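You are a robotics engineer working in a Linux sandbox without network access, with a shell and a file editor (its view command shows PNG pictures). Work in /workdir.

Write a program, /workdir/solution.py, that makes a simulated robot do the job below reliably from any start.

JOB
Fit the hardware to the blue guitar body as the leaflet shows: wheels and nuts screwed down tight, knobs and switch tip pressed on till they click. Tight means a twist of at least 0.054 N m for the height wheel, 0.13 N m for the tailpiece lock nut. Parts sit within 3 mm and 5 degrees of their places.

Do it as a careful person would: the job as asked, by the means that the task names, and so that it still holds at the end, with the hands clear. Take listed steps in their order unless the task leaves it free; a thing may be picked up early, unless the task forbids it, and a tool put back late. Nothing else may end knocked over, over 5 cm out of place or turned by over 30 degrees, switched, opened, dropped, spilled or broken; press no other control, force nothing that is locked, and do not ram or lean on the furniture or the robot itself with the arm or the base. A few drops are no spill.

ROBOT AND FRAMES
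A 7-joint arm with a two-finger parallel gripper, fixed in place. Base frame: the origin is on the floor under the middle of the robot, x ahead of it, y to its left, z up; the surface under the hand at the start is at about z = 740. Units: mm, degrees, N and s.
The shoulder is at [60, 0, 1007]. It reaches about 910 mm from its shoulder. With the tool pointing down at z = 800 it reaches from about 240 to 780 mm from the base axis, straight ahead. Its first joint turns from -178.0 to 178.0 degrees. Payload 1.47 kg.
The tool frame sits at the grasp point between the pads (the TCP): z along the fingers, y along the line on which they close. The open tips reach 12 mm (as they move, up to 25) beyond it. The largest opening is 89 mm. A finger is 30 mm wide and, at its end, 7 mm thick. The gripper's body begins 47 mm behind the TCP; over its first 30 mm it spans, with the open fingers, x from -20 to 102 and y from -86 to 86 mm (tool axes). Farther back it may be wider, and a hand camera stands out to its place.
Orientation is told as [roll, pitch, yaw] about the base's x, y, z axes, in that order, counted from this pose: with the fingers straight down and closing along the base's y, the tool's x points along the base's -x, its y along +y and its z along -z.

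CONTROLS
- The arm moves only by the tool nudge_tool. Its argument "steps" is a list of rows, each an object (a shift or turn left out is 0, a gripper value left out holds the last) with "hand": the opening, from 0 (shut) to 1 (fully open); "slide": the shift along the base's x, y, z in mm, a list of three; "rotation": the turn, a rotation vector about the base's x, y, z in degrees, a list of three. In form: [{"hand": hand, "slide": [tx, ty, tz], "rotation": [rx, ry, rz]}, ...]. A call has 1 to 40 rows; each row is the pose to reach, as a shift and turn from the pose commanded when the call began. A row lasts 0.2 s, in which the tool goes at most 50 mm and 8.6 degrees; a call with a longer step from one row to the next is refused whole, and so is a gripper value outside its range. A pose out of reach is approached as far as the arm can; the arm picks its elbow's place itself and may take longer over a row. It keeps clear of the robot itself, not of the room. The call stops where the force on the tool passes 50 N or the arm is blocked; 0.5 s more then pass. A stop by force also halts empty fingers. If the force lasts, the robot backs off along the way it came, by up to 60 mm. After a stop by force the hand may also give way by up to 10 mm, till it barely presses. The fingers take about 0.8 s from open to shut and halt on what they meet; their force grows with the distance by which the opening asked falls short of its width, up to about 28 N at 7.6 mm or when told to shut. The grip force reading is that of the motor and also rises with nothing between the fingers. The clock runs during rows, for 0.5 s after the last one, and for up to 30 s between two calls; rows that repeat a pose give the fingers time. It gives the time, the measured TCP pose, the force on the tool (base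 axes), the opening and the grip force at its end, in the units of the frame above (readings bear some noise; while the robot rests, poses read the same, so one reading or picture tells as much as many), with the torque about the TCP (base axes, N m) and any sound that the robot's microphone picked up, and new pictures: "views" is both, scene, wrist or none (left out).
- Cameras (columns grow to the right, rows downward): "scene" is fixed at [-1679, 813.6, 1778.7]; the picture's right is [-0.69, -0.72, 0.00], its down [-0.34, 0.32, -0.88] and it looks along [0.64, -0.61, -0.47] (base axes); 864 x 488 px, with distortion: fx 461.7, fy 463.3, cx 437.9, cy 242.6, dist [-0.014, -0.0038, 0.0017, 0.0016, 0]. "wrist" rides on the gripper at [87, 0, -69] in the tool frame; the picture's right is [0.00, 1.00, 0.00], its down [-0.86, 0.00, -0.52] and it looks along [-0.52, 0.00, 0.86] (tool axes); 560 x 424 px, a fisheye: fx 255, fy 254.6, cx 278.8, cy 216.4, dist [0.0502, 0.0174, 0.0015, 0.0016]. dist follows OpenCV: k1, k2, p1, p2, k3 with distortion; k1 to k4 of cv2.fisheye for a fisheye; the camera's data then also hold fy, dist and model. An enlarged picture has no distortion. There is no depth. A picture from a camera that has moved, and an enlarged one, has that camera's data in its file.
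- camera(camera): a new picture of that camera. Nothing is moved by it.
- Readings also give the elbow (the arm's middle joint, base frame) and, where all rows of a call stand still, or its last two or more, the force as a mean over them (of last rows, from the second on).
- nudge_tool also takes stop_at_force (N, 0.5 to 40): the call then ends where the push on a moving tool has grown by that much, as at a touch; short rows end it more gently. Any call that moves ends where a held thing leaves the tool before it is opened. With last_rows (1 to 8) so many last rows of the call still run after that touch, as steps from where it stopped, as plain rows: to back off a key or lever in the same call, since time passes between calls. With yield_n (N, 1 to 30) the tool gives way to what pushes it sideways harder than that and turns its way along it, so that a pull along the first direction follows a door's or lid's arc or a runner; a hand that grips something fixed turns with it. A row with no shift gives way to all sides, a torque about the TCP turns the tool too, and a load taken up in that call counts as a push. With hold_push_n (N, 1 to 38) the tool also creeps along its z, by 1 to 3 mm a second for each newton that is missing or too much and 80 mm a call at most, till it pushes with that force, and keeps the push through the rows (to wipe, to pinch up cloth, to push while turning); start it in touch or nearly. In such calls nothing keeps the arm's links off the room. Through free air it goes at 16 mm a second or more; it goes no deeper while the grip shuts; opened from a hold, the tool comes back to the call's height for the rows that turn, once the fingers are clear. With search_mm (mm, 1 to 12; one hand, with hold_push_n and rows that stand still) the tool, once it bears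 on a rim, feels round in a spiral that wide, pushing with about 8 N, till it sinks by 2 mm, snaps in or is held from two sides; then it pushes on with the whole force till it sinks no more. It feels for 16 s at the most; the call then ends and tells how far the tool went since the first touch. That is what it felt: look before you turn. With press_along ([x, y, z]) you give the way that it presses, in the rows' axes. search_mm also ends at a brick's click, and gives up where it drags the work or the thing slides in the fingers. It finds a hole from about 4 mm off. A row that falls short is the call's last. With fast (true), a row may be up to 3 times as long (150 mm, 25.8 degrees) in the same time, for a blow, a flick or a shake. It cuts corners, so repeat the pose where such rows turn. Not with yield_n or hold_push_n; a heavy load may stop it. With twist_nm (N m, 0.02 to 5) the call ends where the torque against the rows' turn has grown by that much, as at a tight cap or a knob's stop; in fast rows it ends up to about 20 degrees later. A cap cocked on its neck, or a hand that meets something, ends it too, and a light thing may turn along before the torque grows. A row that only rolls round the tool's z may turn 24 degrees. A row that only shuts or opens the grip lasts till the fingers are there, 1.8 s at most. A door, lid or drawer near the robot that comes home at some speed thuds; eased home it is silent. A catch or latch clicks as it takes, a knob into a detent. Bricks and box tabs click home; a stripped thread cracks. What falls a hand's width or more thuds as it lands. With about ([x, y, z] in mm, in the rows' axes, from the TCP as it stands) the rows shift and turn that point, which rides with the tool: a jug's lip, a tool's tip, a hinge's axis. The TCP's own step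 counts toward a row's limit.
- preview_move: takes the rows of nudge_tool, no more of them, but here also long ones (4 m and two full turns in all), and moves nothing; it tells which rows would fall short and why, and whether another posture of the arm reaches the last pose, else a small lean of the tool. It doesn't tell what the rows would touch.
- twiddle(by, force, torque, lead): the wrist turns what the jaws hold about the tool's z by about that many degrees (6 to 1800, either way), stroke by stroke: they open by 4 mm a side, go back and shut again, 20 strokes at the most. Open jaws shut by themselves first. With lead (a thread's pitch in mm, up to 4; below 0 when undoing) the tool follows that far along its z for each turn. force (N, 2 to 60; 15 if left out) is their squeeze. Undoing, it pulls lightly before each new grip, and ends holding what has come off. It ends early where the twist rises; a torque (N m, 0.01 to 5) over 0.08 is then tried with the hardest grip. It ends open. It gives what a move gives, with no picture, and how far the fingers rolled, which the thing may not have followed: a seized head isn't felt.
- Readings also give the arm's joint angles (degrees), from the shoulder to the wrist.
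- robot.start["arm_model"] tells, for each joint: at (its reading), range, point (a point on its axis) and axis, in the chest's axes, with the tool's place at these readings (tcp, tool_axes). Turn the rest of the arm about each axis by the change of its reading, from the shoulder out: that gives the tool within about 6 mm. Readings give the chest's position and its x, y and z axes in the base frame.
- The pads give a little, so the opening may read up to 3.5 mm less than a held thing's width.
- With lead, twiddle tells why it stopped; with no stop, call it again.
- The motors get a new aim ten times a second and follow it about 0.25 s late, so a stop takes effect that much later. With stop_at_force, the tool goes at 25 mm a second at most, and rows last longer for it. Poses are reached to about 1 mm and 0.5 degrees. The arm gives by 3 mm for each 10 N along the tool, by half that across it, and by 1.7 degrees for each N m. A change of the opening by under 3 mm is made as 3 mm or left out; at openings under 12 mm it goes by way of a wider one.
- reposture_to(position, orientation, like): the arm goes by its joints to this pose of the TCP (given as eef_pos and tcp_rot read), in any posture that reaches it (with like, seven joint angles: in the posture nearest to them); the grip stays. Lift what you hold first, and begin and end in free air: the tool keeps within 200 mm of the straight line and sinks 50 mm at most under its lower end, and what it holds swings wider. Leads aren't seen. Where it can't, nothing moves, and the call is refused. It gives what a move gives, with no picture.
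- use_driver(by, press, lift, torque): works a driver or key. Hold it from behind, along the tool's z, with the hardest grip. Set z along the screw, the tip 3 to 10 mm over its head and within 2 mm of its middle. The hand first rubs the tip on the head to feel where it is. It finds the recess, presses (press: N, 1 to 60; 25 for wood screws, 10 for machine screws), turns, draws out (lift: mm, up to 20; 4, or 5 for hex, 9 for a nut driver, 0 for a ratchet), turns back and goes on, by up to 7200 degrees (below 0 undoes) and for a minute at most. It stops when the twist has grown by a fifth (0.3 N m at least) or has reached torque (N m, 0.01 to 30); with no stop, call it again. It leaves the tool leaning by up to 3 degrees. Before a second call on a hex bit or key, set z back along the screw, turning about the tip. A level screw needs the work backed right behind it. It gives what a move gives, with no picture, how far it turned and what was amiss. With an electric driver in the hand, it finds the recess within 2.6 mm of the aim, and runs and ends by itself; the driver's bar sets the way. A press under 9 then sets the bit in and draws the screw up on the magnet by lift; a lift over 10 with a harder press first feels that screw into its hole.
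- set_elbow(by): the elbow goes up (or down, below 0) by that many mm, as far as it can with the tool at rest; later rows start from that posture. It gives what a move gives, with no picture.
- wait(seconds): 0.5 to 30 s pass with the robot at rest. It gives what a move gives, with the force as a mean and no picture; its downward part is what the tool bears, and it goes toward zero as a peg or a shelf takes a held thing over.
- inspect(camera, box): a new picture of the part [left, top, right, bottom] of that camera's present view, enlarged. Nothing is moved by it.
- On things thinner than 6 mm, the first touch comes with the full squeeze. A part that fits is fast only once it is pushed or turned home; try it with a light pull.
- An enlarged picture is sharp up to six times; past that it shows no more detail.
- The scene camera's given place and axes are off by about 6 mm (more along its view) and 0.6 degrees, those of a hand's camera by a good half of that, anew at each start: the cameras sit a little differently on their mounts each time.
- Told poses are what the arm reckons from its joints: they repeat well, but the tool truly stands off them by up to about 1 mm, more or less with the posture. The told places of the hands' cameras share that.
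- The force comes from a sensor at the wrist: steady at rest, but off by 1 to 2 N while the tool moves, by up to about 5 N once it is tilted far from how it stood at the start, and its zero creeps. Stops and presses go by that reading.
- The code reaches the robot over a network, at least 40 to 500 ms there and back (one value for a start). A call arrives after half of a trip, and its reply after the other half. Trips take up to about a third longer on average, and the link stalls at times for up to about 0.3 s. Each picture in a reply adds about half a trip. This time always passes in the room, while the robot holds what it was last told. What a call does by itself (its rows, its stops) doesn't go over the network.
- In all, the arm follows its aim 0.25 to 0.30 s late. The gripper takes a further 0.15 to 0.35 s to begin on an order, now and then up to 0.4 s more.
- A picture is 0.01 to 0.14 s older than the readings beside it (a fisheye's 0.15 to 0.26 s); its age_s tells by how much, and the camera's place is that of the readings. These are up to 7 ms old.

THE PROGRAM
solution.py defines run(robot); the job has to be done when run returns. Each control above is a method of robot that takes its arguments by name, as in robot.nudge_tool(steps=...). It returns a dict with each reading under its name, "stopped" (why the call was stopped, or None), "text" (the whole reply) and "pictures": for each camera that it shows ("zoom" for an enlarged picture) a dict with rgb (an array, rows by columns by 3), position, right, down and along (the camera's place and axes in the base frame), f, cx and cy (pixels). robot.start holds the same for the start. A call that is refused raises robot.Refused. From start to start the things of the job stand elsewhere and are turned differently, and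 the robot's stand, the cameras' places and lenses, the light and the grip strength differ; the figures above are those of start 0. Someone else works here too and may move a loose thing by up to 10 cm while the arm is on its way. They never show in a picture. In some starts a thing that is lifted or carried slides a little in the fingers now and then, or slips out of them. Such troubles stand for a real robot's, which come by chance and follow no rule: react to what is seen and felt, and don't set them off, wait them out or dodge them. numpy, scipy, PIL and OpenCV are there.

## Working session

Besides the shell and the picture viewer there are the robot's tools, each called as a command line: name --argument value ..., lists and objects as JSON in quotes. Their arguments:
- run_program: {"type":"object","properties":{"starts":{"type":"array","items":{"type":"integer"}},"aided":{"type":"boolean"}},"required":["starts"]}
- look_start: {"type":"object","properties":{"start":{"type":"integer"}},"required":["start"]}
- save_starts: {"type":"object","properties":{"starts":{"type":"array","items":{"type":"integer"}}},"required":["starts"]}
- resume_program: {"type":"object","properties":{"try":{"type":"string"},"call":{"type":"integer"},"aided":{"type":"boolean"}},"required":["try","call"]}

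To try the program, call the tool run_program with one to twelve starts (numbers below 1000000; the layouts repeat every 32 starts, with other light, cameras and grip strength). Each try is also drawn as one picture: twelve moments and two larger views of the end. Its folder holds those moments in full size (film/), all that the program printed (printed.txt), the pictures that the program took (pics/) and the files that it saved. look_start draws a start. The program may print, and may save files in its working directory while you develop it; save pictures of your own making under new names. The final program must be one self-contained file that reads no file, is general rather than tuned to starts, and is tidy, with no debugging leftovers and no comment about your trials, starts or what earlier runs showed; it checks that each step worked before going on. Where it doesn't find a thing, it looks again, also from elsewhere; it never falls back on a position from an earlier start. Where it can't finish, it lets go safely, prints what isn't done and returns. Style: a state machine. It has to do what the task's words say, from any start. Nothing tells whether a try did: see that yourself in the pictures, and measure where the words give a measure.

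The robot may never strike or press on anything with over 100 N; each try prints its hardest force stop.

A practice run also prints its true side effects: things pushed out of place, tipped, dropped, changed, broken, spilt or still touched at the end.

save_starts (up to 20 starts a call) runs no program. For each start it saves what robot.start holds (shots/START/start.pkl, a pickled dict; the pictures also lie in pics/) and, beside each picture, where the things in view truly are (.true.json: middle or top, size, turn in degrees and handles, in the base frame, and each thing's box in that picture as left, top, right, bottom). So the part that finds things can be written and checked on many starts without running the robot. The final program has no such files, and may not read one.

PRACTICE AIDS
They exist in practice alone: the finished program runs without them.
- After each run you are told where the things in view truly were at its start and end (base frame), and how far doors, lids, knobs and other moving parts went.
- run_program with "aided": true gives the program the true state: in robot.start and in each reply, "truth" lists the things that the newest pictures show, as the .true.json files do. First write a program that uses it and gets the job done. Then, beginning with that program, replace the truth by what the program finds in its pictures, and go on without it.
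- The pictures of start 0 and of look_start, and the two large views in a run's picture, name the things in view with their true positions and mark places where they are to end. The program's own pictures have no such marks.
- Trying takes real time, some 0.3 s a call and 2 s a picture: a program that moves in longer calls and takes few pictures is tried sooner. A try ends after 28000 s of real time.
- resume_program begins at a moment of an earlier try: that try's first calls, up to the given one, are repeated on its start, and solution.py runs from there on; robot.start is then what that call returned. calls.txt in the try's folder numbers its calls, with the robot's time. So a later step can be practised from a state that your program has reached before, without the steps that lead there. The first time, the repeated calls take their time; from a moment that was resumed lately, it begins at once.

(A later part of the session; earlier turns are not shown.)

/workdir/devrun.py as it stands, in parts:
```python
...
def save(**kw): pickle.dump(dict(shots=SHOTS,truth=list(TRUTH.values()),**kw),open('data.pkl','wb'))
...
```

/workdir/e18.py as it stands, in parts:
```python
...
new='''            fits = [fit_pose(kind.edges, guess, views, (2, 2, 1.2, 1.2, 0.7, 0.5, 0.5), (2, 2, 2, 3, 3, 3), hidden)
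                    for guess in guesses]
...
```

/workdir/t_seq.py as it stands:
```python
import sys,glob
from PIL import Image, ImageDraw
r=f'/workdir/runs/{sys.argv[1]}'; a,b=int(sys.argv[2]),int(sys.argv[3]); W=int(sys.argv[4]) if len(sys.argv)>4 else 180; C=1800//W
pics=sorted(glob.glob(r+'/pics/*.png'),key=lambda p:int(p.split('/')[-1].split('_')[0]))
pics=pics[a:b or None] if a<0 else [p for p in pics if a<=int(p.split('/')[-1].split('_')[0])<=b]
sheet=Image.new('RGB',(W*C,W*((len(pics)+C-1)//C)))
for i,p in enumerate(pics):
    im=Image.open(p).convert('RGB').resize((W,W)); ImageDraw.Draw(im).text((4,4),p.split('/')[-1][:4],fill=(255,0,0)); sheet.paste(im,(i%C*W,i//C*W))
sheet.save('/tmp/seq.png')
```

run_program --starts '[4021,5002,5011,5013,5014,5015,5016,5017,5020,5021,5023]' --aided false

```text
start 4021: the program ran to its end; ended at 2514 s after 970 calls; force stops 0; side effects: none; picture: runs/064_start4021/film.png
truly, at the start (base frame, mm): gold humbucker middle [132.0, 622.0, 766.0], turned 129.0 degrees; pickup ring middle [174.0, 725.0, 764.0], turned -45.0 degrees; black humbucker middle [331.0, 738.0, 766.0], turned 141.0 degrees; pickup ring middle [231.0, 669.0, 764.0], turned -45.0 degrees; saddle bridge middle [47.0, 679.0, 756.0], turned -86.0 degrees; tailpiece middle [85.0, 571.0, 758.0], turned 37.0 degrees; tailpiece spacer middle [607.0, 197.0, 765.0], turned -45.0 degrees; tailpiece spacer middle [646.0, 158.0, 765.0], turned -45.0 degrees; switch ring middle [672.0, 86.0, 762.0], turned -45.0 degrees; height wheel middle [566.0, 156.0, 764.0], turned -45.0 degrees; tailpiece lock nut middle [668.0, 319.0, 758.0], turned -68.0 degrees; height wheel middle [605.0, 117.0, 764.0], turned -45.0 degrees; tailpiece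 lock nut middle [520.0, 109.0, 748.0], turned -54.0 degrees; amber speed knob middle [783.0, 308.0, 760.0], turned 156.0 degrees; black speed knob middle [741.0, 362.0, 760.0], turned -7.0 degrees; black speed knob middle [639.0, 281.0, 760.0], turned 52.0 degrees
truly, at the end (base frame, mm): gold humbucker middle [395.0, 505.0, 794.0], turned 135.0 degrees; pickup ring middle [394.0, 505.0, 800.0], turned -45.0 degrees; black humbucker middle [468.0, 432.0, 794.0], turned 135.0 degrees; pickup ring middle [468.0, 432.0, 800.0], turned -46.0 degrees; saddle bridge middle [498.0, 401.0, 811.0], turned -45.0 degrees; tailpiece middle [529.0, 370.0, 810.0], turned -45.0 degrees; tailpiece spacer middle [559.0, 399.0, 801.0], turned -58.0 degrees; tailpiece spacer middle [501.0, 341.0, 801.0], turned -41.0 degrees; switch ring middle [441.0, 578.0, 798.0], turned -26.0 degrees; height wheel middle [525.0, 427.0, 801.0], turned -56.0 degrees; tailpiece lock nut middle [559.0, 399.0, 821.0], turned -41.0 degrees; height wheel middle [473.0, 375.0, 801.0], turned -74.0 degrees; tailpiece lock nut middle [501.0, 341.0, 821.0], turned -68.0 degrees; amber speed knob middle [493.0, 299.0, 806.0], turned 110.0 degrees; amber speed knob middle [448.0, 328.0, 806.0], turned -167.0 degrees; black speed knob middle [441.0, 278.0, 806.0], turned -12.0 degrees

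start 5002: the program ran to its end; ended at 2442 s after 856 calls; force stops 0; side effects: none; picture: runs/064_start5002/film.png
truly, at the start (base frame, mm): gold humbucker middle [585.0, 503.0, 762.0], turned 63.0 degrees; pickup ring middle [486.0, 440.0, 764.0], turned -90.0 degrees; black humbucker middle [601.0, 360.0, 766.0], turned -90.0 degrees; pickup ring middle [486.0, 360.0, 764.0], turned -90.0 degrees; saddle bridge middle [315.0, 493.0, 757.0], turned 61.0 degrees; tailpiece middle [345.0, 389.0, 758.0], turned 136.0 degrees; tailpiece spacer middle [418.0, -240.0, 765.0], turned -90.0 degrees; tailpiece spacer middle [418.0, -295.0, 765.0], turned -90.0 degrees; switch ring middle [386.0, -365.0, 762.0], turned -90.0 degrees; height wheel middle [361.0, -240.0, 764.0], turned -90.0 degrees; tailpiece lock nut middle [485.0, -285.0, 758.0], turned 44.0 degrees; height wheel middle [361.0, -295.0, 764.0], turned -90.0 degrees; tailpiece lock nut middle [326.0, -283.0, 758.0], turned -49.0 degrees; amber speed knob middle [300.0, -170.0, 753.0], turned 140.0 degrees; amber speed knob middle [657.0, -263.0, 760.0], turned 136.0 degrees; black speed knob middle [597.0, -294.0, 760.0], turned 113.0 degrees
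truly, at the end (base frame, mm): gold humbucker middle [486.0, 127.0, 794.0], turned 90.0 degrees; pickup ring middle [486.0, 127.0, 800.0], turned -90.0 degrees; black humbucker middle [487.0, 25.0, 794.0], turned -90.0 degrees; pickup ring middle [487.0, 25.0, 800.0], turned -90.0 degrees; saddle bridge middle [486.0, -19.0, 811.0], turned -90.0 degrees; tailpiece middle [486.0, -63.0, 810.0], turned 89.0 degrees; tailpiece spacer middle [527.0, -63.0, 801.0], turned -86.0 degrees; switch ring middle [570.0, 147.0, 798.0], turned -53.0 degrees; height wheel middle [523.0, -19.0, 801.0], turned -137.0 degrees; tailpiece lock nut middle [527.0, -63.0, 821.0], turned 28.0 degrees; height wheel middle [449.0, -19.0, 801.0], turned -70.0 degrees; tailpiece lock nut middle [445.0, -63.0, 821.0], turned -63.0 degrees; amber speed knob middle [410.0, -87.0, 806.0], turned 105.0 degrees; amber speed knob middle [398.0, -35.0, 806.0], turned -170.0 degrees; black speed knob middle [358.0, -65.0, 806.0], turned 82.0 degrees; black speed knob middle [374.0, -117.0, 806.0], turned 76.0 degrees

start 5011: the program ran to its end; ended at 2092 s after 767 calls; force stops 0; side effects: none; picture: runs/064_start5011/film.png
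truly, at the start (base frame, mm): gold humbucker middle [611.0, 429.0, 766.0], turned -154.0 degrees; pickup ring middle [486.0, 390.0, 764.0], turned -90.0 degrees; black humbucker middle [492.0, 236.0, 766.0], turned 113.0 degrees; pickup ring middle [486.0, 310.0, 764.0], turned -90.0 degrees; saddle bridge middle [386.0, 421.0, 760.0], turned -153.0 degrees; tailpiece middle [325.0, 324.0, 758.0], turned -17.0 degrees; tailpiece spacer middle [418.0, -290.0, 765.0], turned -90.0 degrees; tailpiece spacer middle [418.0, -345.0, 765.0], turned -90.0 degrees; switch ring middle [386.0, -415.0, 762.0], turned -90.0 degrees; height wheel middle [361.0, -290.0, 764.0], turned -90.0 degrees; tailpiece lock nut middle [544.0, -275.0, 758.0], turned -34.0 degrees; height wheel middle [361.0, -345.0, 764.0], turned -90.0 degrees; amber speed knob middle [526.0, -325.0, 760.0], turned 43.0 degrees; amber speed knob middle [672.0, -203.0, 753.0], turned 106.0 degrees; black speed knob middle [593.0, -309.0, 760.0], turned -36.0 degrees; black speed knob middle [638.0, -345.0, 760.0], turned -97.0 degrees
truly, at the end (base frame, mm): gold humbucker middle [486.0, 78.0, 794.0], turned -90.0 degrees; pickup ring middle [486.0, 78.0, 800.0], turned -90.0 degrees; black humbucker middle [486.0, -25.0, 794.0], turned 90.0 degrees; pickup ring middle [487.0, -25.0, 800.0], turned -90.0 degrees; saddle bridge middle [486.0, -69.0, 811.0], turned 90.0 degrees; tailpiece middle [486.0, -112.0, 810.0], turned -90.0 degrees; tailpiece spacer middle [527.0, -113.0, 801.0], turned -106.0 degrees; switch ring middle [570.0, 97.0, 798.0], turned -55.0 degrees; height wheel middle [523.0, -69.0, 801.0], turned -85.0 degrees; tailpiece lock nut middle [445.0, -113.0, 821.0], turned -61.0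 degrees; height wheel middle [449.0, -69.0, 801.0], turned -67.0 degrees; tailpiece lock nut middle [527.0, -113.0, 821.0], turned 41.0 degrees; amber speed knob middle [398.0, -85.0, 806.0], turned 94.0 degrees; amber speed knob middle [410.0, -137.0, 806.0], turned 113.0 degrees; black speed knob middle [374.0, -167.0, 806.0], turned -61.0 degrees; black speed knob middle [358.0, -115.0, 806.0], turned -110.0 degrees

start 5013: the program ran to its end; ended at 2718 s after 985 calls; force stops 0; side effects: none; picture: runs/064_start5013/film.png
truly, at the start (base frame, mm): gold humbucker middle [132.0, 622.0, 766.0], turned 129.0 degrees; pickup ring middle [174.0, 725.0, 764.0], turned -45.0 degrees; black humbucker middle [331.0, 738.0, 766.0], turned 141.0 degrees; pickup ring middle [231.0, 669.0, 764.0], turned -45.0 degrees; saddle bridge middle [47.0, 679.0, 756.0], turned -86.0 degrees; tailpiece middle [85.0, 571.0, 758.0], turned 37.0 degrees; tailpiece spacer middle [607.0, 197.0, 765.0], turned -45.0 degrees; switch ring middle [672.0, 86.0, 762.0], turned -45.0 degrees; height wheel middle [566.0, 156.0, 764.0], turned -45.0 degrees; tailpiece lock nut middle [668.0, 319.0, 758.0], turned -68.0 degrees; height wheel middle [605.0, 117.0, 764.0], turned -45.0 degrees; tailpiece lock nut middle [520.0, 109.0, 748.0], turned -54.0 degrees; amber speed knob middle [669.0, 516.0, 747.0], turned 86.0 degrees; amber speed knob middle [783.0, 308.0, 760.0], turned 156.0 degrees; black speed knob middle [741.0, 362.0, 760.0], turned -7.0 degrees; black speed knob middle [639.0, 281.0, 760.0], turned 52.0 degrees
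truly, at the end (base frame, mm): gold humbucker middle [395.0, 504.0, 794.0], turned 135.0 degrees; pickup ring middle [394.0, 505.0, 800.0], turned -45.0 degrees; black humbucker middle [467.0, 433.0, 794.0], turned 135.0 degrees; pickup ring middle [468.0, 433.0, 800.0], turned -45.0 degrees; saddle bridge middle [499.0, 401.0, 811.0], turned -45.0 degrees; tailpiece middle [529.0, 370.0, 810.0], turned -45.0 degrees; tailpiece spacer middle [559.0, 399.0, 801.0], turned -53.0 degrees; tailpiece spacer middle [501.0, 341.0, 801.0], turned -55.0 degrees; switch ring middle [441.0, 578.0, 798.0], turned -11.0 degrees; height wheel middle [525.0, 427.0, 801.0], turned -43.0 degrees; tailpiece lock nut middle [559.0, 399.0, 821.0], turned -34.0 degrees; height wheel middle [472.0, 375.0, 801.0], turned -96.0 degrees; tailpiece lock nut middle [501.0, 341.0, 821.0], turned 18.0 degrees; amber speed knob middle [448.0, 327.0, 806.0], turned 110.0 degrees; amber speed knob middle [493.0, 299.0, 806.0], turned -161.0 degrees; black speed knob middle [489.0, 252.0, 806.0], turned -11.0 degrees
Trouble in HOVER: the arm did not get where it was sent (stopped in row 8: the held thing left the tool; the commanded pose is now the measured one)
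Trouble in RESTAGE: the arm did not get where it was sent (stopped in row 7: the held thing left the tool; the commanded pose is now the measured one)

start 5014: the program ran to its end; ended at 2269 s after 798 calls; force stops 0; side effects: none; picture: runs/064_start5014/film.png
truly, at the start (base frame, mm): gold humbucker middle [264.0, 704.0, 766.0], turned -50.0 degrees; pickup ring middle [174.0, 584.0, 764.0], turned -45.0 degrees; black humbucker middle [321.0, 576.0, 766.0], turned -141.0 degrees; pickup ring middle [231.0, 528.0, 764.0], turned -45.0 degrees; saddle bridge middle [48.0, 495.0, 760.0], turned 180.0 degrees; tailpiece middle [142.0, 453.0, 758.0], turned -45.0 degrees; switch ring middle [672.0, -56.0, 762.0], turned -45.0 degrees; height wheel middle [566.0, 15.0, 764.0], turned -45.0 degrees; tailpiece lock nut middle [678.0, 67.0, 758.0], turned 24.0 degrees; height wheel middle [605.0, -24.0, 764.0], turned -45.0 degrees; tailpiece lock nut middle [528.0, -15.0, 758.0], turned 67.0 degrees; amber speed knob middle [775.0, 215.0, 760.0], turned -128.0 degrees; amber speed knob middle [668.0, 161.0, 760.0], turned 138.0 degrees; black speed knob middle [760.0, 262.0, 753.0], turned 173.0 degrees; black speed knob middle [695.0, 117.0, 760.0], turned -13.0 degrees; guitar body middle [460.0, 297.0, 788.0], turned -45.0 degrees
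truly, at the end (base frame, mm): gold humbucker middle [395.0, 363.0, 794.0], turned -45.0 degrees; pickup ring middle [395.0, 362.0, 800.0], turned -45.0 degrees; black humbucker middle [468.0, 290.0, 794.0], turned 135.0 degrees; pickup ring middle [467.0, 291.0, 800.0], turned -46.0 degrees; saddle bridge middle [498.0, 259.0, 811.0], turned 135.0 degrees; tailpiece middle [529.0, 229.0, 810.0], turned -45.0 degrees; tailpiece spacer middle [559.0, 257.0, 801.0], turned -56.0 degrees; tailpiece spacer middle [501.0, 199.0, 801.0], turned -55.0 degrees; switch ring middle [441.0, 436.0, 798.0], turned -25.0 degrees; height wheel middle [524.0, 285.0, 801.0], turned -43.0 degrees; tailpiece lock nut middle [500.0, 199.0, 821.0], turned 13.0 degrees; height wheel middle [472.0, 233.0, 801.0], turned -37.0 degrees; tailpiece lock nut middle [558.0, 257.0, 821.0], turned -16.0 degrees; amber speed knob middle [447.0, 186.0, 806.0], turned -104.0 degrees; amber speed knob middle [492.0, 157.0, 806.0], turned 155.0 degrees; black speed knob middle [488.0, 111.0, 806.0], turned 176.0 degrees

start 5015: the program ran to its end; ended at 2412 s after 831 calls; force stops 0; side effects: none; picture: runs/064_start5015/film.png
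truly, at the start (base frame, mm): gold humbucker middle [212.0, 707.0, 766.0], turned 114.0 degrees; pickup ring middle [103.0, 655.0, 764.0], turned -45.0 degrees; black humbucker middle [276.0, 612.0, 766.0], turned -11.0 degrees; pickup ring middle [160.0, 598.0, 764.0], turned -45.0 degrees; saddle bridge middle [113.0, 745.0, 747.0], turned 128.0 degrees; tailpiece middle [-14.0, 576.0, 758.0], turned -97.0 degrees; tailpiece spacer middle [536.0, 126.0, 765.0], turned -45.0 degrees; tailpiece spacer middle [575.0, 87.0, 765.0], turned -45.0 degrees; switch ring middle [602.0, 15.0, 762.0], turned -45.0 degrees; height wheel middle [496.0, 86.0, 764.0], turned -45.0 degrees; tailpiece lock nut middle [675.0, 211.0, 758.0], turned -142.0 degrees; height wheel middle [535.0, 47.0, 764.0], turned -45.0 degrees; tailpiece lock nut middle [450.0, 85.0, 758.0], turned 70.0 degrees; amber speed knob middle [635.0, 277.0, 760.0], turned 165.0 degrees; amber speed knob middle [648.0, 183.0, 760.0], turned 143.0 degrees; black speed knob middle [506.0, 146.0, 760.0], turned -157.0 degrees
truly, at the end (base frame, mm): gold humbucker middle [325.0, 434.0, 794.0], turned 135.0 degrees; pickup ring middle [326.0, 434.0, 800.0], turned -45.0 degrees; black humbucker middle [397.0, 362.0, 794.0], turned -45.0 degrees; pickup ring middle [397.0, 362.0, 800.0], turned -45.0 degrees; saddle bridge middle [428.0, 330.0, 811.0], turned 135.0 degrees; tailpiece middle [458.0, 299.0, 810.0], turned 135.0 degrees; tailpiece spacer middle [488.0, 328.0, 801.0], turned -68.0 degrees; switch ring middle [370.0, 507.0, 798.0], turned -10.0 degrees; height wheel middle [454.0, 356.0, 801.0], turned -40.0 degrees; tailpiece lock nut middle [430.0, 270.0, 821.0], turned -175.0 degrees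; height wheel middle [401.0, 304.0, 801.0], turned -38.0 degrees; tailpiece lock nut middle [488.0, 328.0, 821.0], turned 40.0 degrees; amber speed knob middle [377.0, 257.0, 806.0], turned -123.0 degrees; amber speed knob middle [422.0, 228.0, 806.0], turned -178.0 degrees; black speed knob middle [369.0, 207.0, 806.0], turned -54.0 degrees; black speed knob middle [417.0, 181.0, 806.0], turned -30.0 degrees

start 5016: the program ran to its end; ended at 2220 s after 852 calls; force stops 0; side effects: none; picture: runs/064_start5016/film.png
truly, at the start (base frame, mm): gold humbucker middle [674.0, 388.0, 763.0], turned 113.0 degrees; pickup ring middle [486.0, 340.0, 764.0], turned -90.0 degrees; black humbucker middle [624.0, 179.0, 766.0], turned 85.0 degrees; pickup ring middle [486.0, 260.0, 764.0], turned -90.0 degrees; saddle bridge middle [343.0, 369.0, 760.0], turned -116.0 degrees; tailpiece middle [355.0, 277.0, 758.0], turned 94.0 degrees; tailpiece spacer middle [418.0, -340.0, 765.0], turned -90.0 degrees; tailpiece spacer middle [418.0, -395.0, 765.0], turned -90.0 degrees; switch ring middle [386.0, -465.0, 762.0], turned -90.0 degrees; height wheel middle [361.0, -340.0, 764.0], turned -90.0 degrees; tailpiece lock nut middle [604.0, -356.0, 758.0], turned -2.0 degrees; height wheel middle [361.0, -395.0, 764.0], turned -90.0 degrees; tailpiece lock nut middle [315.0, -402.0, 758.0], turned 105.0 degrees; amber speed knob middle [686.0, -399.0, 747.0], turned 164.0 degrees; amber speed knob middle [486.0, -303.0, 760.0], turned 163.0 degrees; black speed knob middle [672.0, -315.0, 753.0], turned 83.0 degrees
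truly, at the end (base frame, mm): gold humbucker middle [486.0, 26.0, 794.0], turned 90.0 degrees; pickup ring middle [486.0, 26.0, 800.0], turned -90.0 degrees; black humbucker middle [486.0, -76.0, 794.0], turned 90.0 degrees; pickup ring middle [486.0, -76.0, 800.0], turned -91.0 degrees; saddle bridge middle [486.0, -120.0, 811.0], turned -90.0 degrees; tailpiece middle [485.0, -163.0, 810.0], turned 90.0 degrees; tailpiece spacer middle [527.0, -163.0, 801.0], turned -86.0 degrees; switch ring middle [570.0, 46.0, 798.0], turned -54.0 degrees; height wheel middle [523.0, -119.0, 801.0], turned -84.0 degrees; tailpiece lock nut middle [527.0, -163.0, 821.0], turned -50.0 degrees; height wheel middle [449.0, -119.0, 801.0], turned -82.0 degrees; tailpiece lock nut middle [445.0, -163.0, 821.0], turned 91.0 degrees; amber speed knob middle [410.0, -187.0, 806.0], turned -69.0 degrees; amber speed knob middle [398.0, -135.0, 806.0], turned -113.0 degrees; black speed knob middle [373.0, -217.0, 806.0], turned -176.0 degrees; black speed knob middle [358.0, -165.0, 806.0], turned -140.0 degrees

start 5017: the program ran to its end; ended at 2551 s after 944 calls; force stops 0; side effects: none; picture: runs/064_start5017/film.png
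truly, at the start (base frame, mm): gold humbucker middle [242.0, 808.0, 766.0], turned 154.0 degrees; pickup ring middle [139.0, 690.0, 764.0], turned -45.0 degrees; black humbucker middle [330.0, 706.0, 766.0], turned -158.0 degrees; pickup ring middle [195.0, 634.0, 764.0], turned -45.0 degrees; saddle bridge middle [1.0, 626.0, 758.0], turned -168.0 degrees; tailpiece middle [107.0, 559.0, 758.0], turned -45.0 degrees; switch ring middle [637.0, 50.0, 762.0], turned -45.0 degrees; height wheel middle [531.0, 121.0, 764.0], turned -45.0 degrees; height wheel middle [570.0, 82.0, 764.0], turned -45.0 degrees; amber speed knob middle [650.0, 244.0, 760.0], turned -135.0 degrees; amber speed knob middle [794.0, 304.0, 752.0], turned -57.0 degrees; black speed knob middle [740.0, 276.0, 760.0], turned 99.0 degrees; black speed knob middle [593.0, 232.0, 760.0], turned 179.0 degrees; guitar body middle [425.0, 403.0, 788.0], turned -45.0 degrees; body work board middle [425.0, 404.0, 752.0], turned -45.0 degrees
truly, at the end (base frame, mm): gold humbucker middle [360.0, 469.0, 794.0], turned 135.0 degrees; pickup ring middle [360.0, 470.0, 800.0], turned -45.0 degrees; black humbucker middle [432.0, 396.0, 794.0], turned 135.0 degrees; pickup ring middle [432.0, 396.0, 800.0], turned -45.0 degrees; saddle bridge middle [464.0, 366.0, 811.0], turned 135.0 degrees; tailpiece middle [495.0, 335.0, 810.0], turned -46.0 degrees; tailpiece spacer middle [523.0, 363.0, 801.0], turned -10.0 degrees; switch ring middle [406.0, 542.0, 798.0], turned -25.0 degrees; height wheel middle [490.0, 391.0, 801.0], turned -47.0 degrees; tailpiece lock nut middle [465.0, 305.0, 821.0], turned 76.0 degrees; height wheel middle [437.0, 339.0, 801.0], turned -29.0 degrees; tailpiece lock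 nut middle [524.0, 363.0, 821.0], turned -73.0 degrees; amber speed knob middle [412.0, 292.0, 806.0], turned -146.0 degrees; amber speed knob middle [458.0, 263.0, 806.0], turned -69.0 degrees; black speed knob middle [405.0, 242.0, 806.0], turned 114.0 degrees; black speed knob middle [453.0, 217.0, 806.0], turned -96.0 degrees
Trouble in HOVER: the arm did not get where it was sent (stopped in row 18: the held thing left the tool; the commanded pose is now the measured one)
Trouble in HOVER: the arm did not get where it was sent (stopped in row 6: the held thing left the tool; the commanded pose is now the measured one)

start 5020: the program ran to its end; ended at 2235 s after 837 calls; force stops 0; side effects: none; picture: runs/064_start5020/film.png
truly, at the start (base frame, mm): gold humbucker middle [601.0, 450.0, 763.0], turned 54.0 degrees; pickup ring middle [486.0, 390.0, 764.0], turned -90.0 degrees; black humbucker middle [616.0, 262.0, 766.0], turned 160.0 degrees; pickup ring middle [486.0, 310.0, 764.0], turned -90.0 degrees; saddle bridge middle [346.0, 448.0, 756.0], turned 138.0 degrees; tailpiece middle [371.0, 320.0, 758.0], turned -90.0 degrees; tailpiece spacer middle [418.0, -290.0, 765.0], turned -90.0 degrees; tailpiece spacer middle [418.0, -345.0, 765.0], turned -90.0 degrees; switch ring middle [386.0, -415.0, 762.0], turned -90.0 degrees; height wheel middle [361.0, -290.0, 764.0], turned -90.0 degrees; tailpiece lock nut middle [314.0, -352.0, 758.0], turned -76.0 degrees; height wheel middle [361.0, -345.0, 764.0], turned -90.0 degrees; tailpiece lock nut middle [344.0, -249.0, 758.0], turned -146.0 degrees; amber speed knob middle [284.0, -100.0, 747.0], turned -95.0 degrees; amber speed knob middle [513.0, -255.0, 760.0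], turned -10.0 degrees; black speed knob middle [493.0, -339.0, 760.0], turned -174.0 degrees
truly, at the end (base frame, mm): gold humbucker middle [486.0, 78.0, 794.0], turned 90.0 degrees; pickup ring middle [487.0, 78.0, 800.0], turned -90.0 degrees; black humbucker middle [486.0, -25.0, 794.0], turned 90.0 degrees; pickup ring middle [487.0, -24.0, 800.0], turned -90.0 degrees; saddle bridge middle [486.0, -69.0, 811.0], turned 90.0 degrees; tailpiece middle [486.0, -112.0, 810.0], turned -90.0 degrees; tailpiece spacer middle [527.0, -113.0, 801.0], turned -86.0 degrees; switch ring middle [570.0, 97.0, 798.0], turned 14.0 degrees; height wheel middle [523.0, -69.0, 801.0], turned -80.0 degrees; tailpiece lock nut middle [527.0, -113.0, 821.0], turned -78.0 degrees; height wheel middle [449.0, -69.0, 801.0], turned -84.0 degrees; tailpiece lock nut middle [445.0, -113.0, 821.0], turned -175.0 degrees; amber speed knob middle [398.0, -85.0, 806.0], turned 169.0 degrees; amber speed knob middle [410.0, -137.0, 806.0], turned 64.0 degrees; black speed knob middle [374.0, -167.0, 806.0], turned -134.0 degrees; black speed knob middle [358.0, -115.0, 806.0], turned -76.0 degrees
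Trouble in PRESS: the arm did not get where it was sent (stopped in row 2: the held thing left the tool; the commanded pose is now the measured one)

start 5021: the program ran to its end; ended at 2432 s after 874 calls; force stops 0; side effects: none; picture: runs/064_start5021/film.png
truly, at the start (base frame, mm): gold humbucker middle [644.0, 302.0, 766.0], turned 150.0 degrees; pickup ring middle [486.0, 290.0, 764.0], turned -90.0 degrees; black humbucker middle [613.0, 141.0, 766.0], turned 96.0 degrees; pickup ring middle [486.0, 210.0, 764.0], turned -90.0 degrees; saddle bridge middle [372.0, 347.0, 756.0], turned 49.0 degrees; tailpiece middle [371.0, 220.0, 758.0], turned -90.0 degrees; tailpiece spacer middle [418.0, -390.0, 765.0], turned -90.0 degrees; tailpiece spacer middle [418.0, -445.0, 765.0], turned -90.0 degrees; switch ring middle [386.0, -515.0, 762.0], turned -90.0 degrees; height wheel middle [361.0, -390.0, 764.0], turned -90.0 degrees; tailpiece lock nut middle [501.0, -383.0, 758.0], turned -168.0 degrees; height wheel middle [361.0, -445.0, 764.0], turned -90.0 degrees; tailpiece lock nut middle [570.0, -448.0, 758.0], turned 100.0 degrees; amber speed knob middle [473.0, -436.0, 760.0], turned 178.0 degrees; amber speed knob middle [601.0, -392.0, 760.0], turned -159.0 degrees; black speed knob middle [414.0, -348.0, 760.0], turned -88.0 degrees
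truly, at the end (base frame, mm): gold humbucker middle [487.0, -23.0, 794.0], turned 90.0 degrees; pickup ring middle [487.0, -23.0, 800.0], turned -90.0 degrees; black humbucker middle [486.0, -125.0, 794.0], turned 90.0 degrees; pickup ring middle [486.0, -125.0, 800.0], turned -90.0 degrees; saddle bridge middle [486.0, -169.0, 811.0], turned -90.0 degrees; tailpiece middle [486.0, -213.0, 810.0], turned -91.0 degrees; switch ring middle [570.0, -3.0, 798.0], turned -51.0 degrees; amber speed knob middle [398.0, -185.0, 806.0], turned -143.0 degrees; amber speed knob middle [410.0, -237.0, 806.0], turned -77.0 degrees; black speed knob middle [374.0, -267.0, 806.0], turned 1.0 degrees; black speed knob middle [358.0, -215.0, 806.0], turned -67.0 degrees; switch tip middle [570.0, -3.0, 817.0], turned 57.0 degrees; body work board middle [486.0, -115.0, 752.0], turned -90.0 degrees; guitar body middle [485.0, -116.0, 788.0], turned -90.0 degrees; flannel middle [765.0, 184.0, 760.0], its own corners [[760.0, 286.0, 741.0], [699.0, 176.0, 742.0], [770.0, 60.0, 754.0], [835.0, 280.0, 741.0]], 30% lying open
Trouble in PICK: the hand did not come away freely (stopped in row 7: the held thing left the tool; the commanded pose is now the measured one)
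Trouble in PICK: the hand did not come away freely (stopped in row 7: the held thing left the tool; the commanded pose is now the measured one)
Trouble in INSERT: the amber knob has gone down beside its pin

start 5023: the program ran to its end; ended at 2575 s after 961 calls; force stops 0; side effects: none; picture: runs/064_start5023/film.png
truly, at the start (base frame, mm): gold humbucker middle [606.0, 458.0, 760.0], turned -99.0 degrees; pickup ring middle [486.0, 390.0, 764.0], turned -90.0 degrees; black humbucker middle [601.0, 310.0, 766.0], turned -90.0 degrees; pickup ring middle [486.0, 310.0, 764.0], turned -90.0 degrees; saddle bridge middle [320.0, 393.0, 760.0], turned 10.0 degrees; tailpiece middle [371.0, 320.0, 758.0], turned -90.0 degrees; tailpiece spacer middle [418.0, -290.0, 765.0], turned -90.0 degrees; tailpiece spacer middle [418.0, -345.0, 765.0], turned -90.0 degrees; switch ring middle [386.0, -415.0, 762.0], turned -90.0 degrees; height wheel middle [361.0, -290.0, 764.0], turned -90.0 degrees; tailpiece lock nut middle [567.0, -267.0, 758.0], turned 1.0 degrees; height wheel middle [361.0, -345.0, 764.0], turned -90.0 degrees; tailpiece lock nut middle [305.0, -272.0, 748.0], turned -90.0 degrees; amber speed knob middle [313.0, -355.0, 760.0], turned 125.0 degrees; amber speed knob middle [515.0, -311.0, 760.0], turned 113.0 degrees; black speed knob middle [595.0, -339.0, 760.0], turned -60.0 degrees
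truly, at the end (base frame, mm): gold humbucker middle [486.0, 77.0, 794.0], turned -90.0 degrees; pickup ring middle [486.0, 77.0, 800.0], turned -90.0 degrees; black humbucker middle [486.0, -25.0, 794.0], turned -90.0 degrees; pickup ring middle [487.0, -25.0, 800.0], turned -90.0 degrees; saddle bridge middle [487.0, -70.0, 811.0], turned 90.0 degrees; tailpiece middle [487.0, -113.0, 810.0], turned -90.0 degrees; tailpiece spacer middle [527.0, -113.0, 801.0], turned -85.0 degrees; switch ring middle [570.0, 97.0, 798.0], turned -53.0 degrees; height wheel middle [523.0, -69.0, 801.0], turned -71.0 degrees; tailpiece lock nut middle [527.0, -113.0, 821.0], turned -44.0 degrees; height wheel middle [449.0, -69.0, 801.0], turned -20.0 degrees; tailpiece lock nut middle [445.0, -113.0, 821.0], turned 102.0 degrees; amber speed knob middle [410.0, -137.0, 806.0], turned 177.0 degrees; amber speed knob middle [398.0, -85.0, 806.0], turned 152.0 degrees; black speed knob middle [358.0, -115.0, 806.0], turned 15.0 degrees; black speed knob middle [374.0, -167.0, 806.0], turned -90.0 degrees
Trouble in PICK: the hand did not come away freely (stopped in row 11: the held thing left the tool; the commanded pose is now the measured one)
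The switch tip does not sit at its place
```

```bash
cd /workdir && cmp solution.py final_v4.py && echo same; cat > t_fin.py <<'E'
import glob
from PIL import Image, ImageDraw
runs=sorted(glob.glob('/workdir/runs/064_start*')); W=220
sheet=Image.new('RGB',(W*8,W*((len(runs)+1)//2)))
for i,r in enumerate(runs):
    pics=sorted(glob.glob(r+'/pics/*.png'),key=lambda p:int(p.split('/')[-1].split('_')[0]))
    for k,j in enumerate((-1,-4,-7,-11)):
        im=Image.open(pics[j]).convert('RGB').resize((W,W)); ImageDraw.Draw(im).text((4,4),r.split('_')[-1],fill=(255,0,0))
        sheet.paste(im,((i%2*4+k)*W,i//2*W))
sheet.save('/tmp/end.png')
W=150; sel=['4021','5013','5014','5021']
sheet=Image.new('RGB',(W*12,W*3*len(sel)))
for i,s in enumerate(sel):
    r=f'/workdir/runs/064_start{s}'
    pics=sorted(glob.glob(r+'/pics/*.png'),key=lambda p:int(p.split('/')[-1].split('_')[0]))
    for k,p in enumerate(pics[-58:-22]):
        im=Image.open(p).convert('RGB').resize((W,W)); ImageDraw.Draw(im).text((4,4),s+' '+p.split('/')[-1][:4],fill=(255,0,0))
        sheet.paste(im,(k%12*W,(3*i+k//12)*W))
sheet.save('/tmp/kn.png')
E
python3 t_fin.py; python3 t_seq.py 064_start5023 -60 -10 150; grep -c "left the tool" runs/064_*/printed.txt
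```

```text
same
runs/064_start4021/printed.txt:0
runs/064_start5002/printed.txt:0
runs/064_start5011/printed.txt:0
runs/064_start5013/printed.txt:2
runs/064_start5014/printed.txt:0
runs/064_start5015/printed.txt:0
runs/064_start5016/printed.txt:0
runs/064_start5017/printed.txt:2
runs/064_start5020/printed.txt:1
runs/064_start5021/printed.txt:2
runs/064_start5023/printed.txt:1
```

View /tmp/end.png

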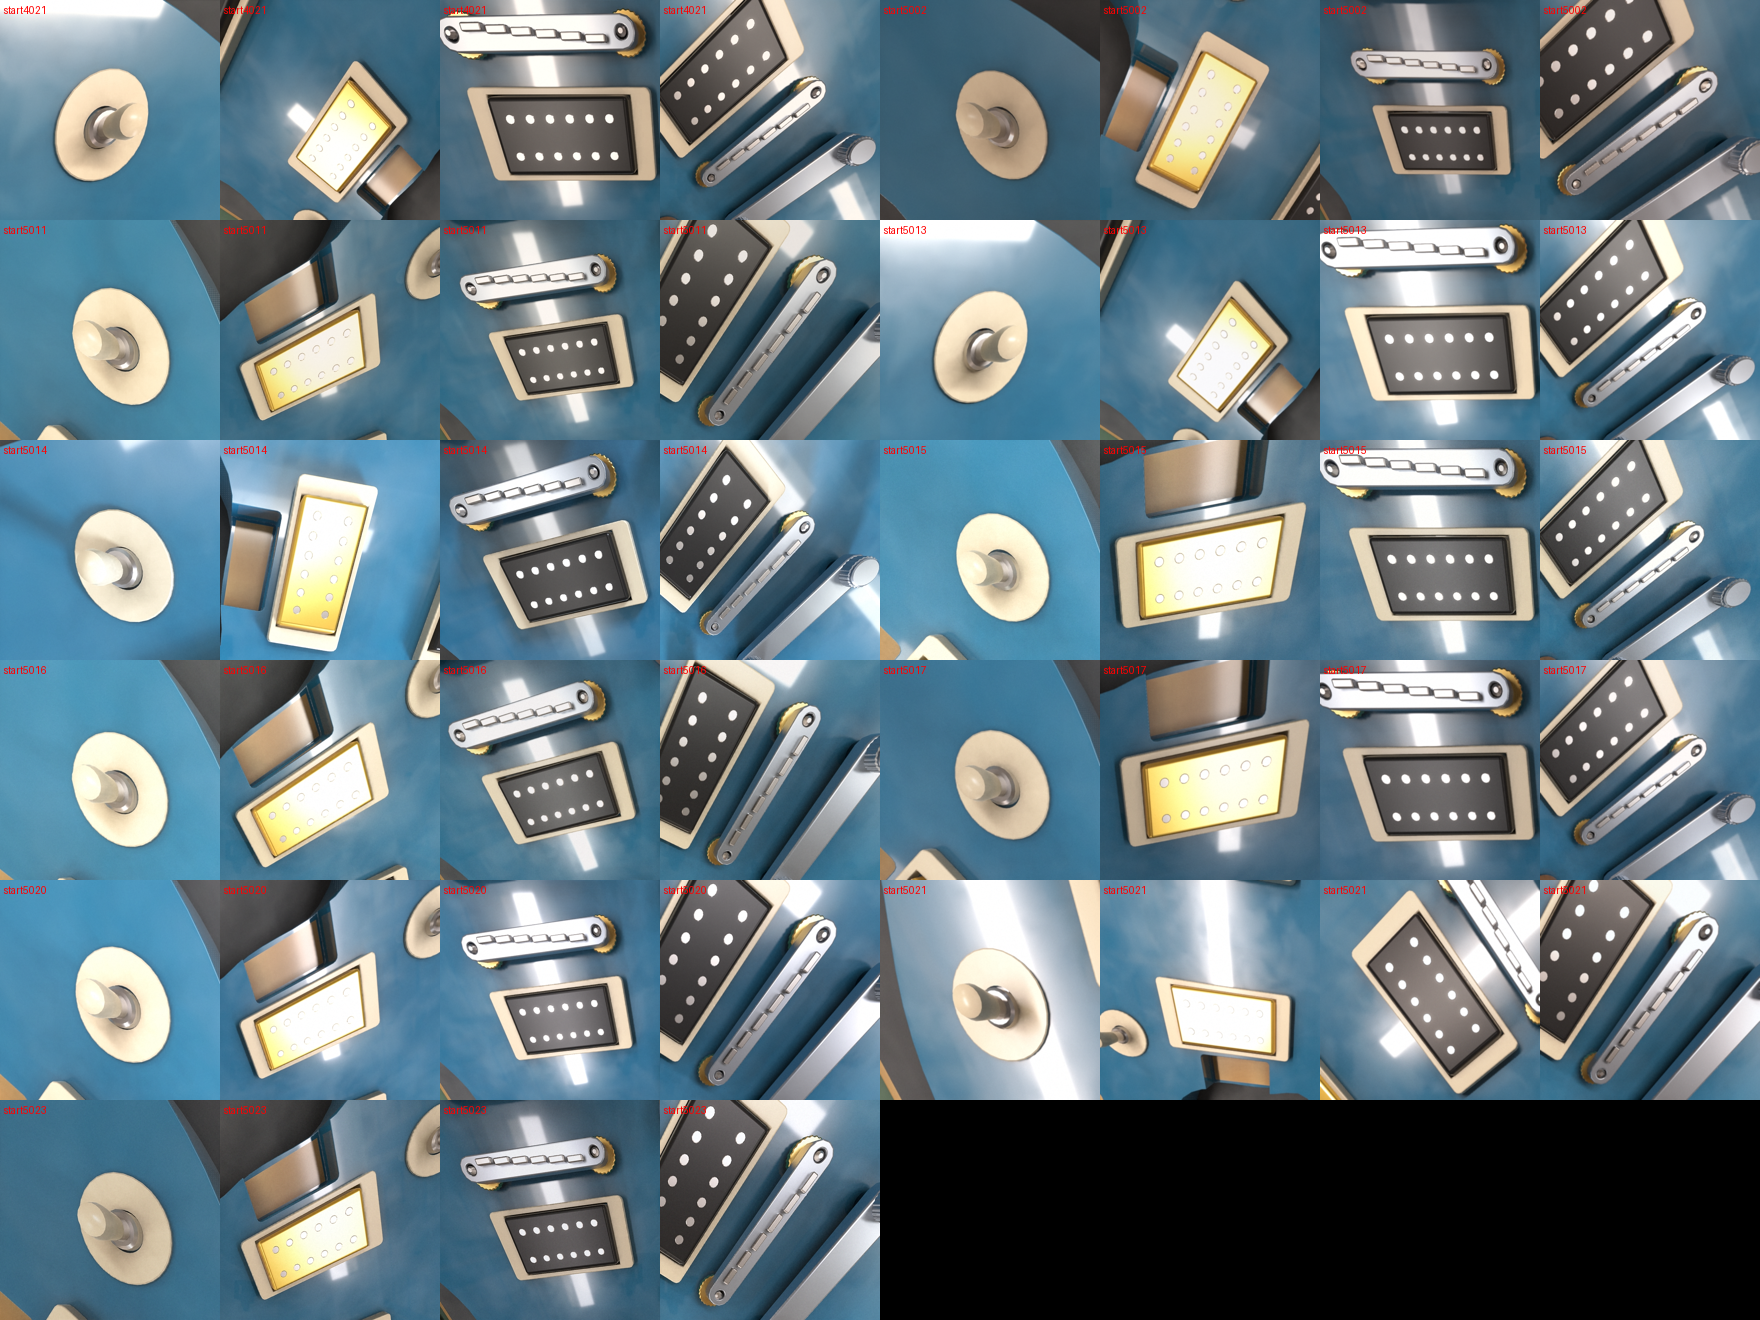

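View /tmp/kn.png

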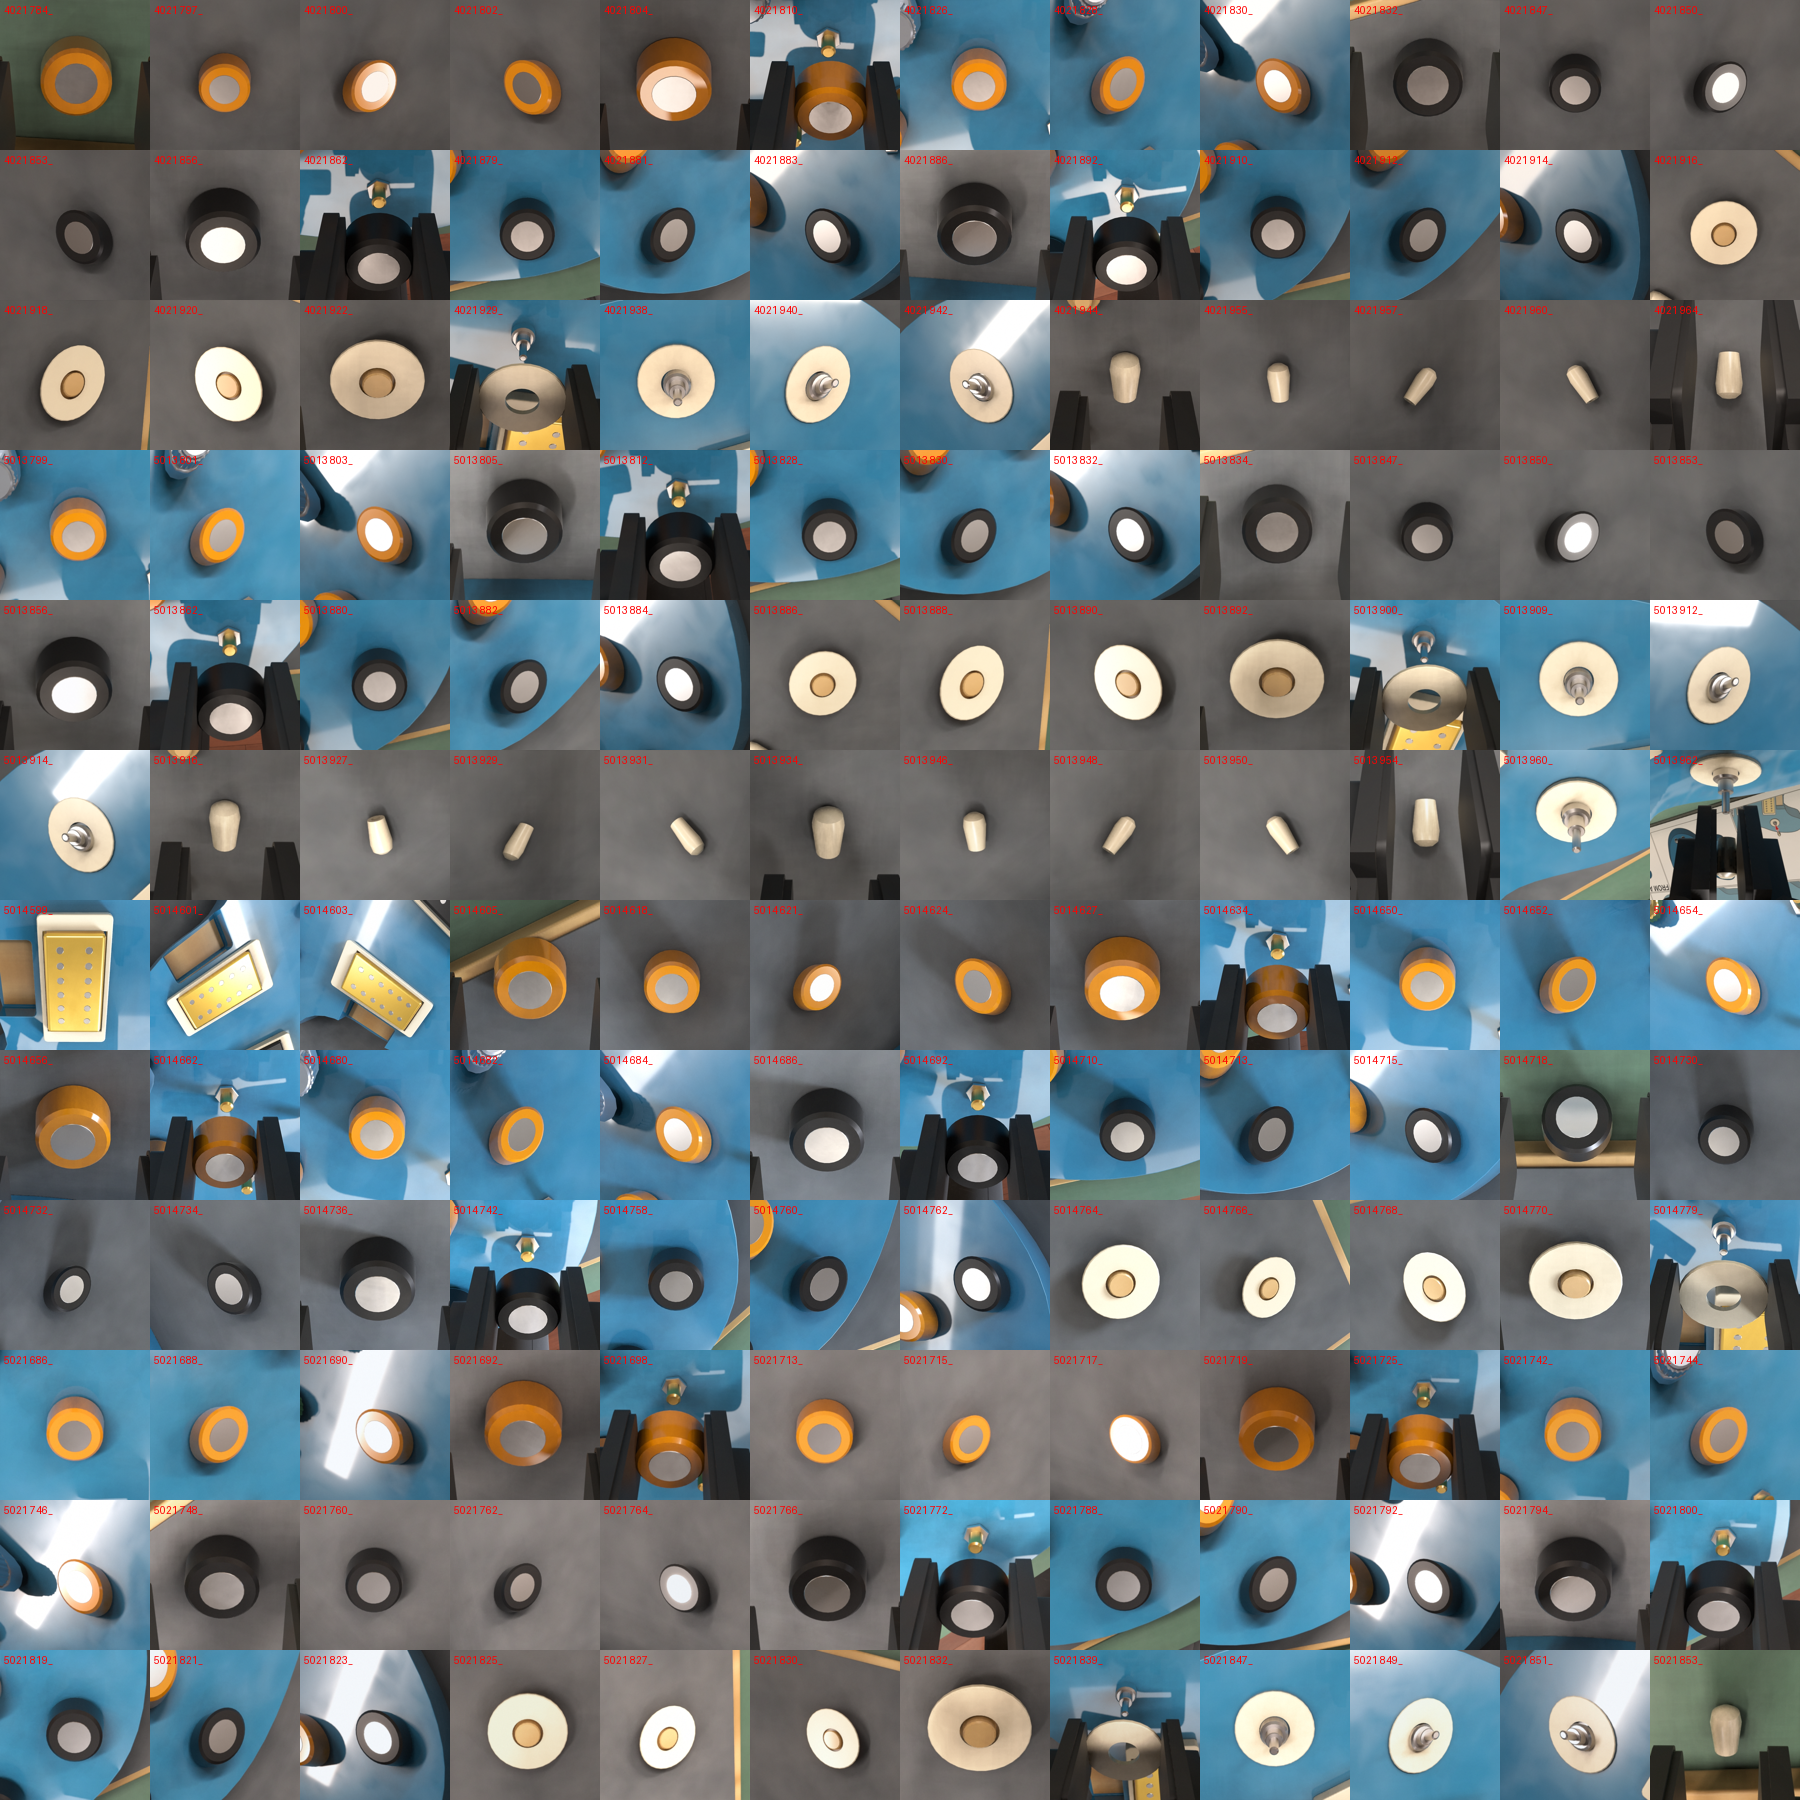

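View /tmp/seq.png

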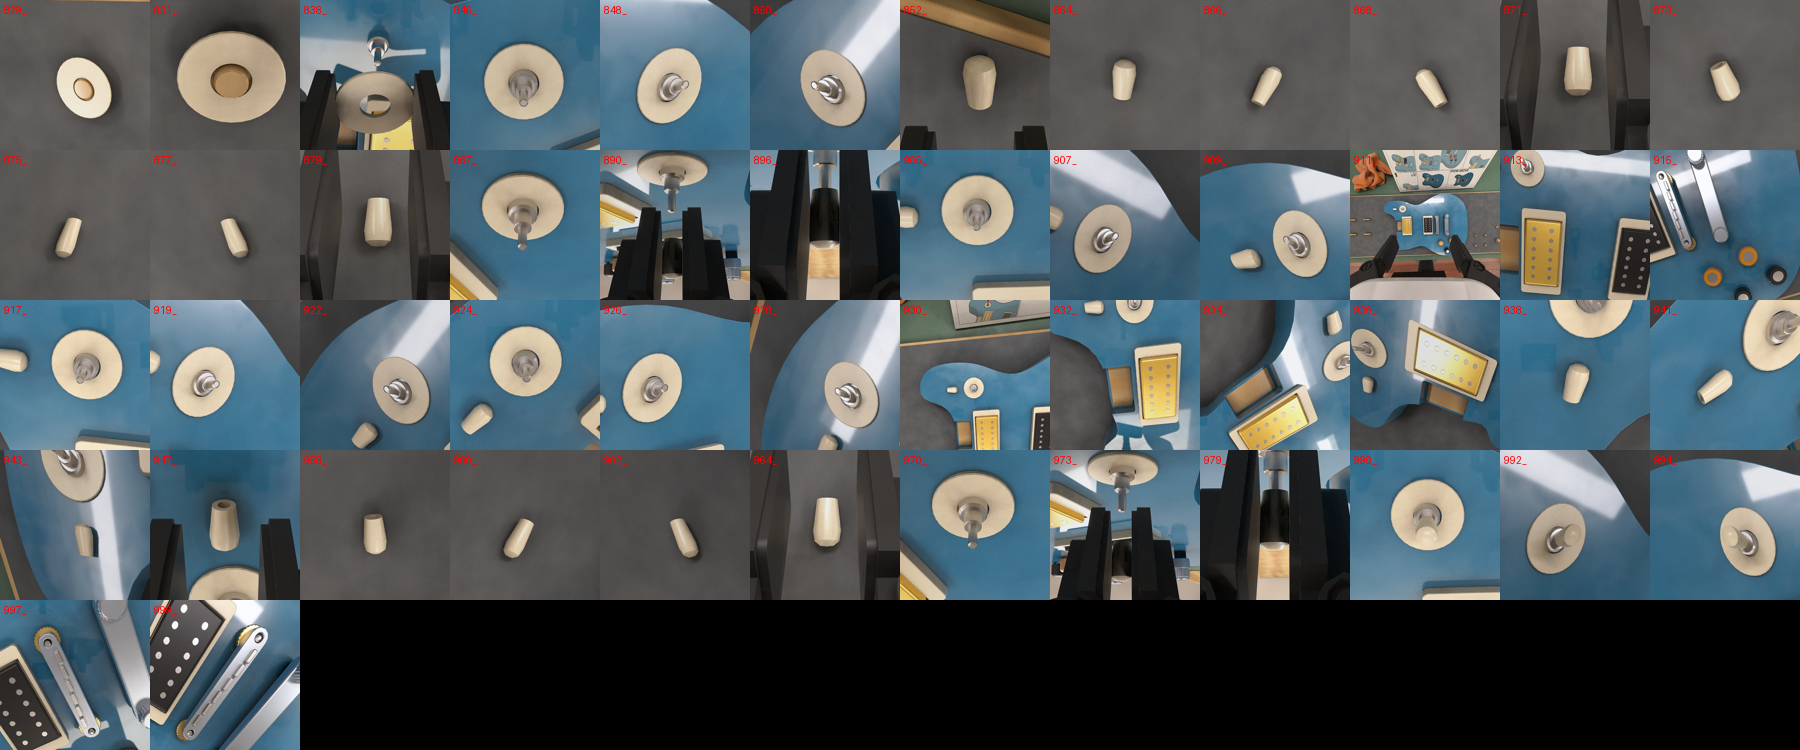

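```bash
cd /workdir && python3 t_seq.py 064_start5021 380 560 150
```

```text
(no output)
```

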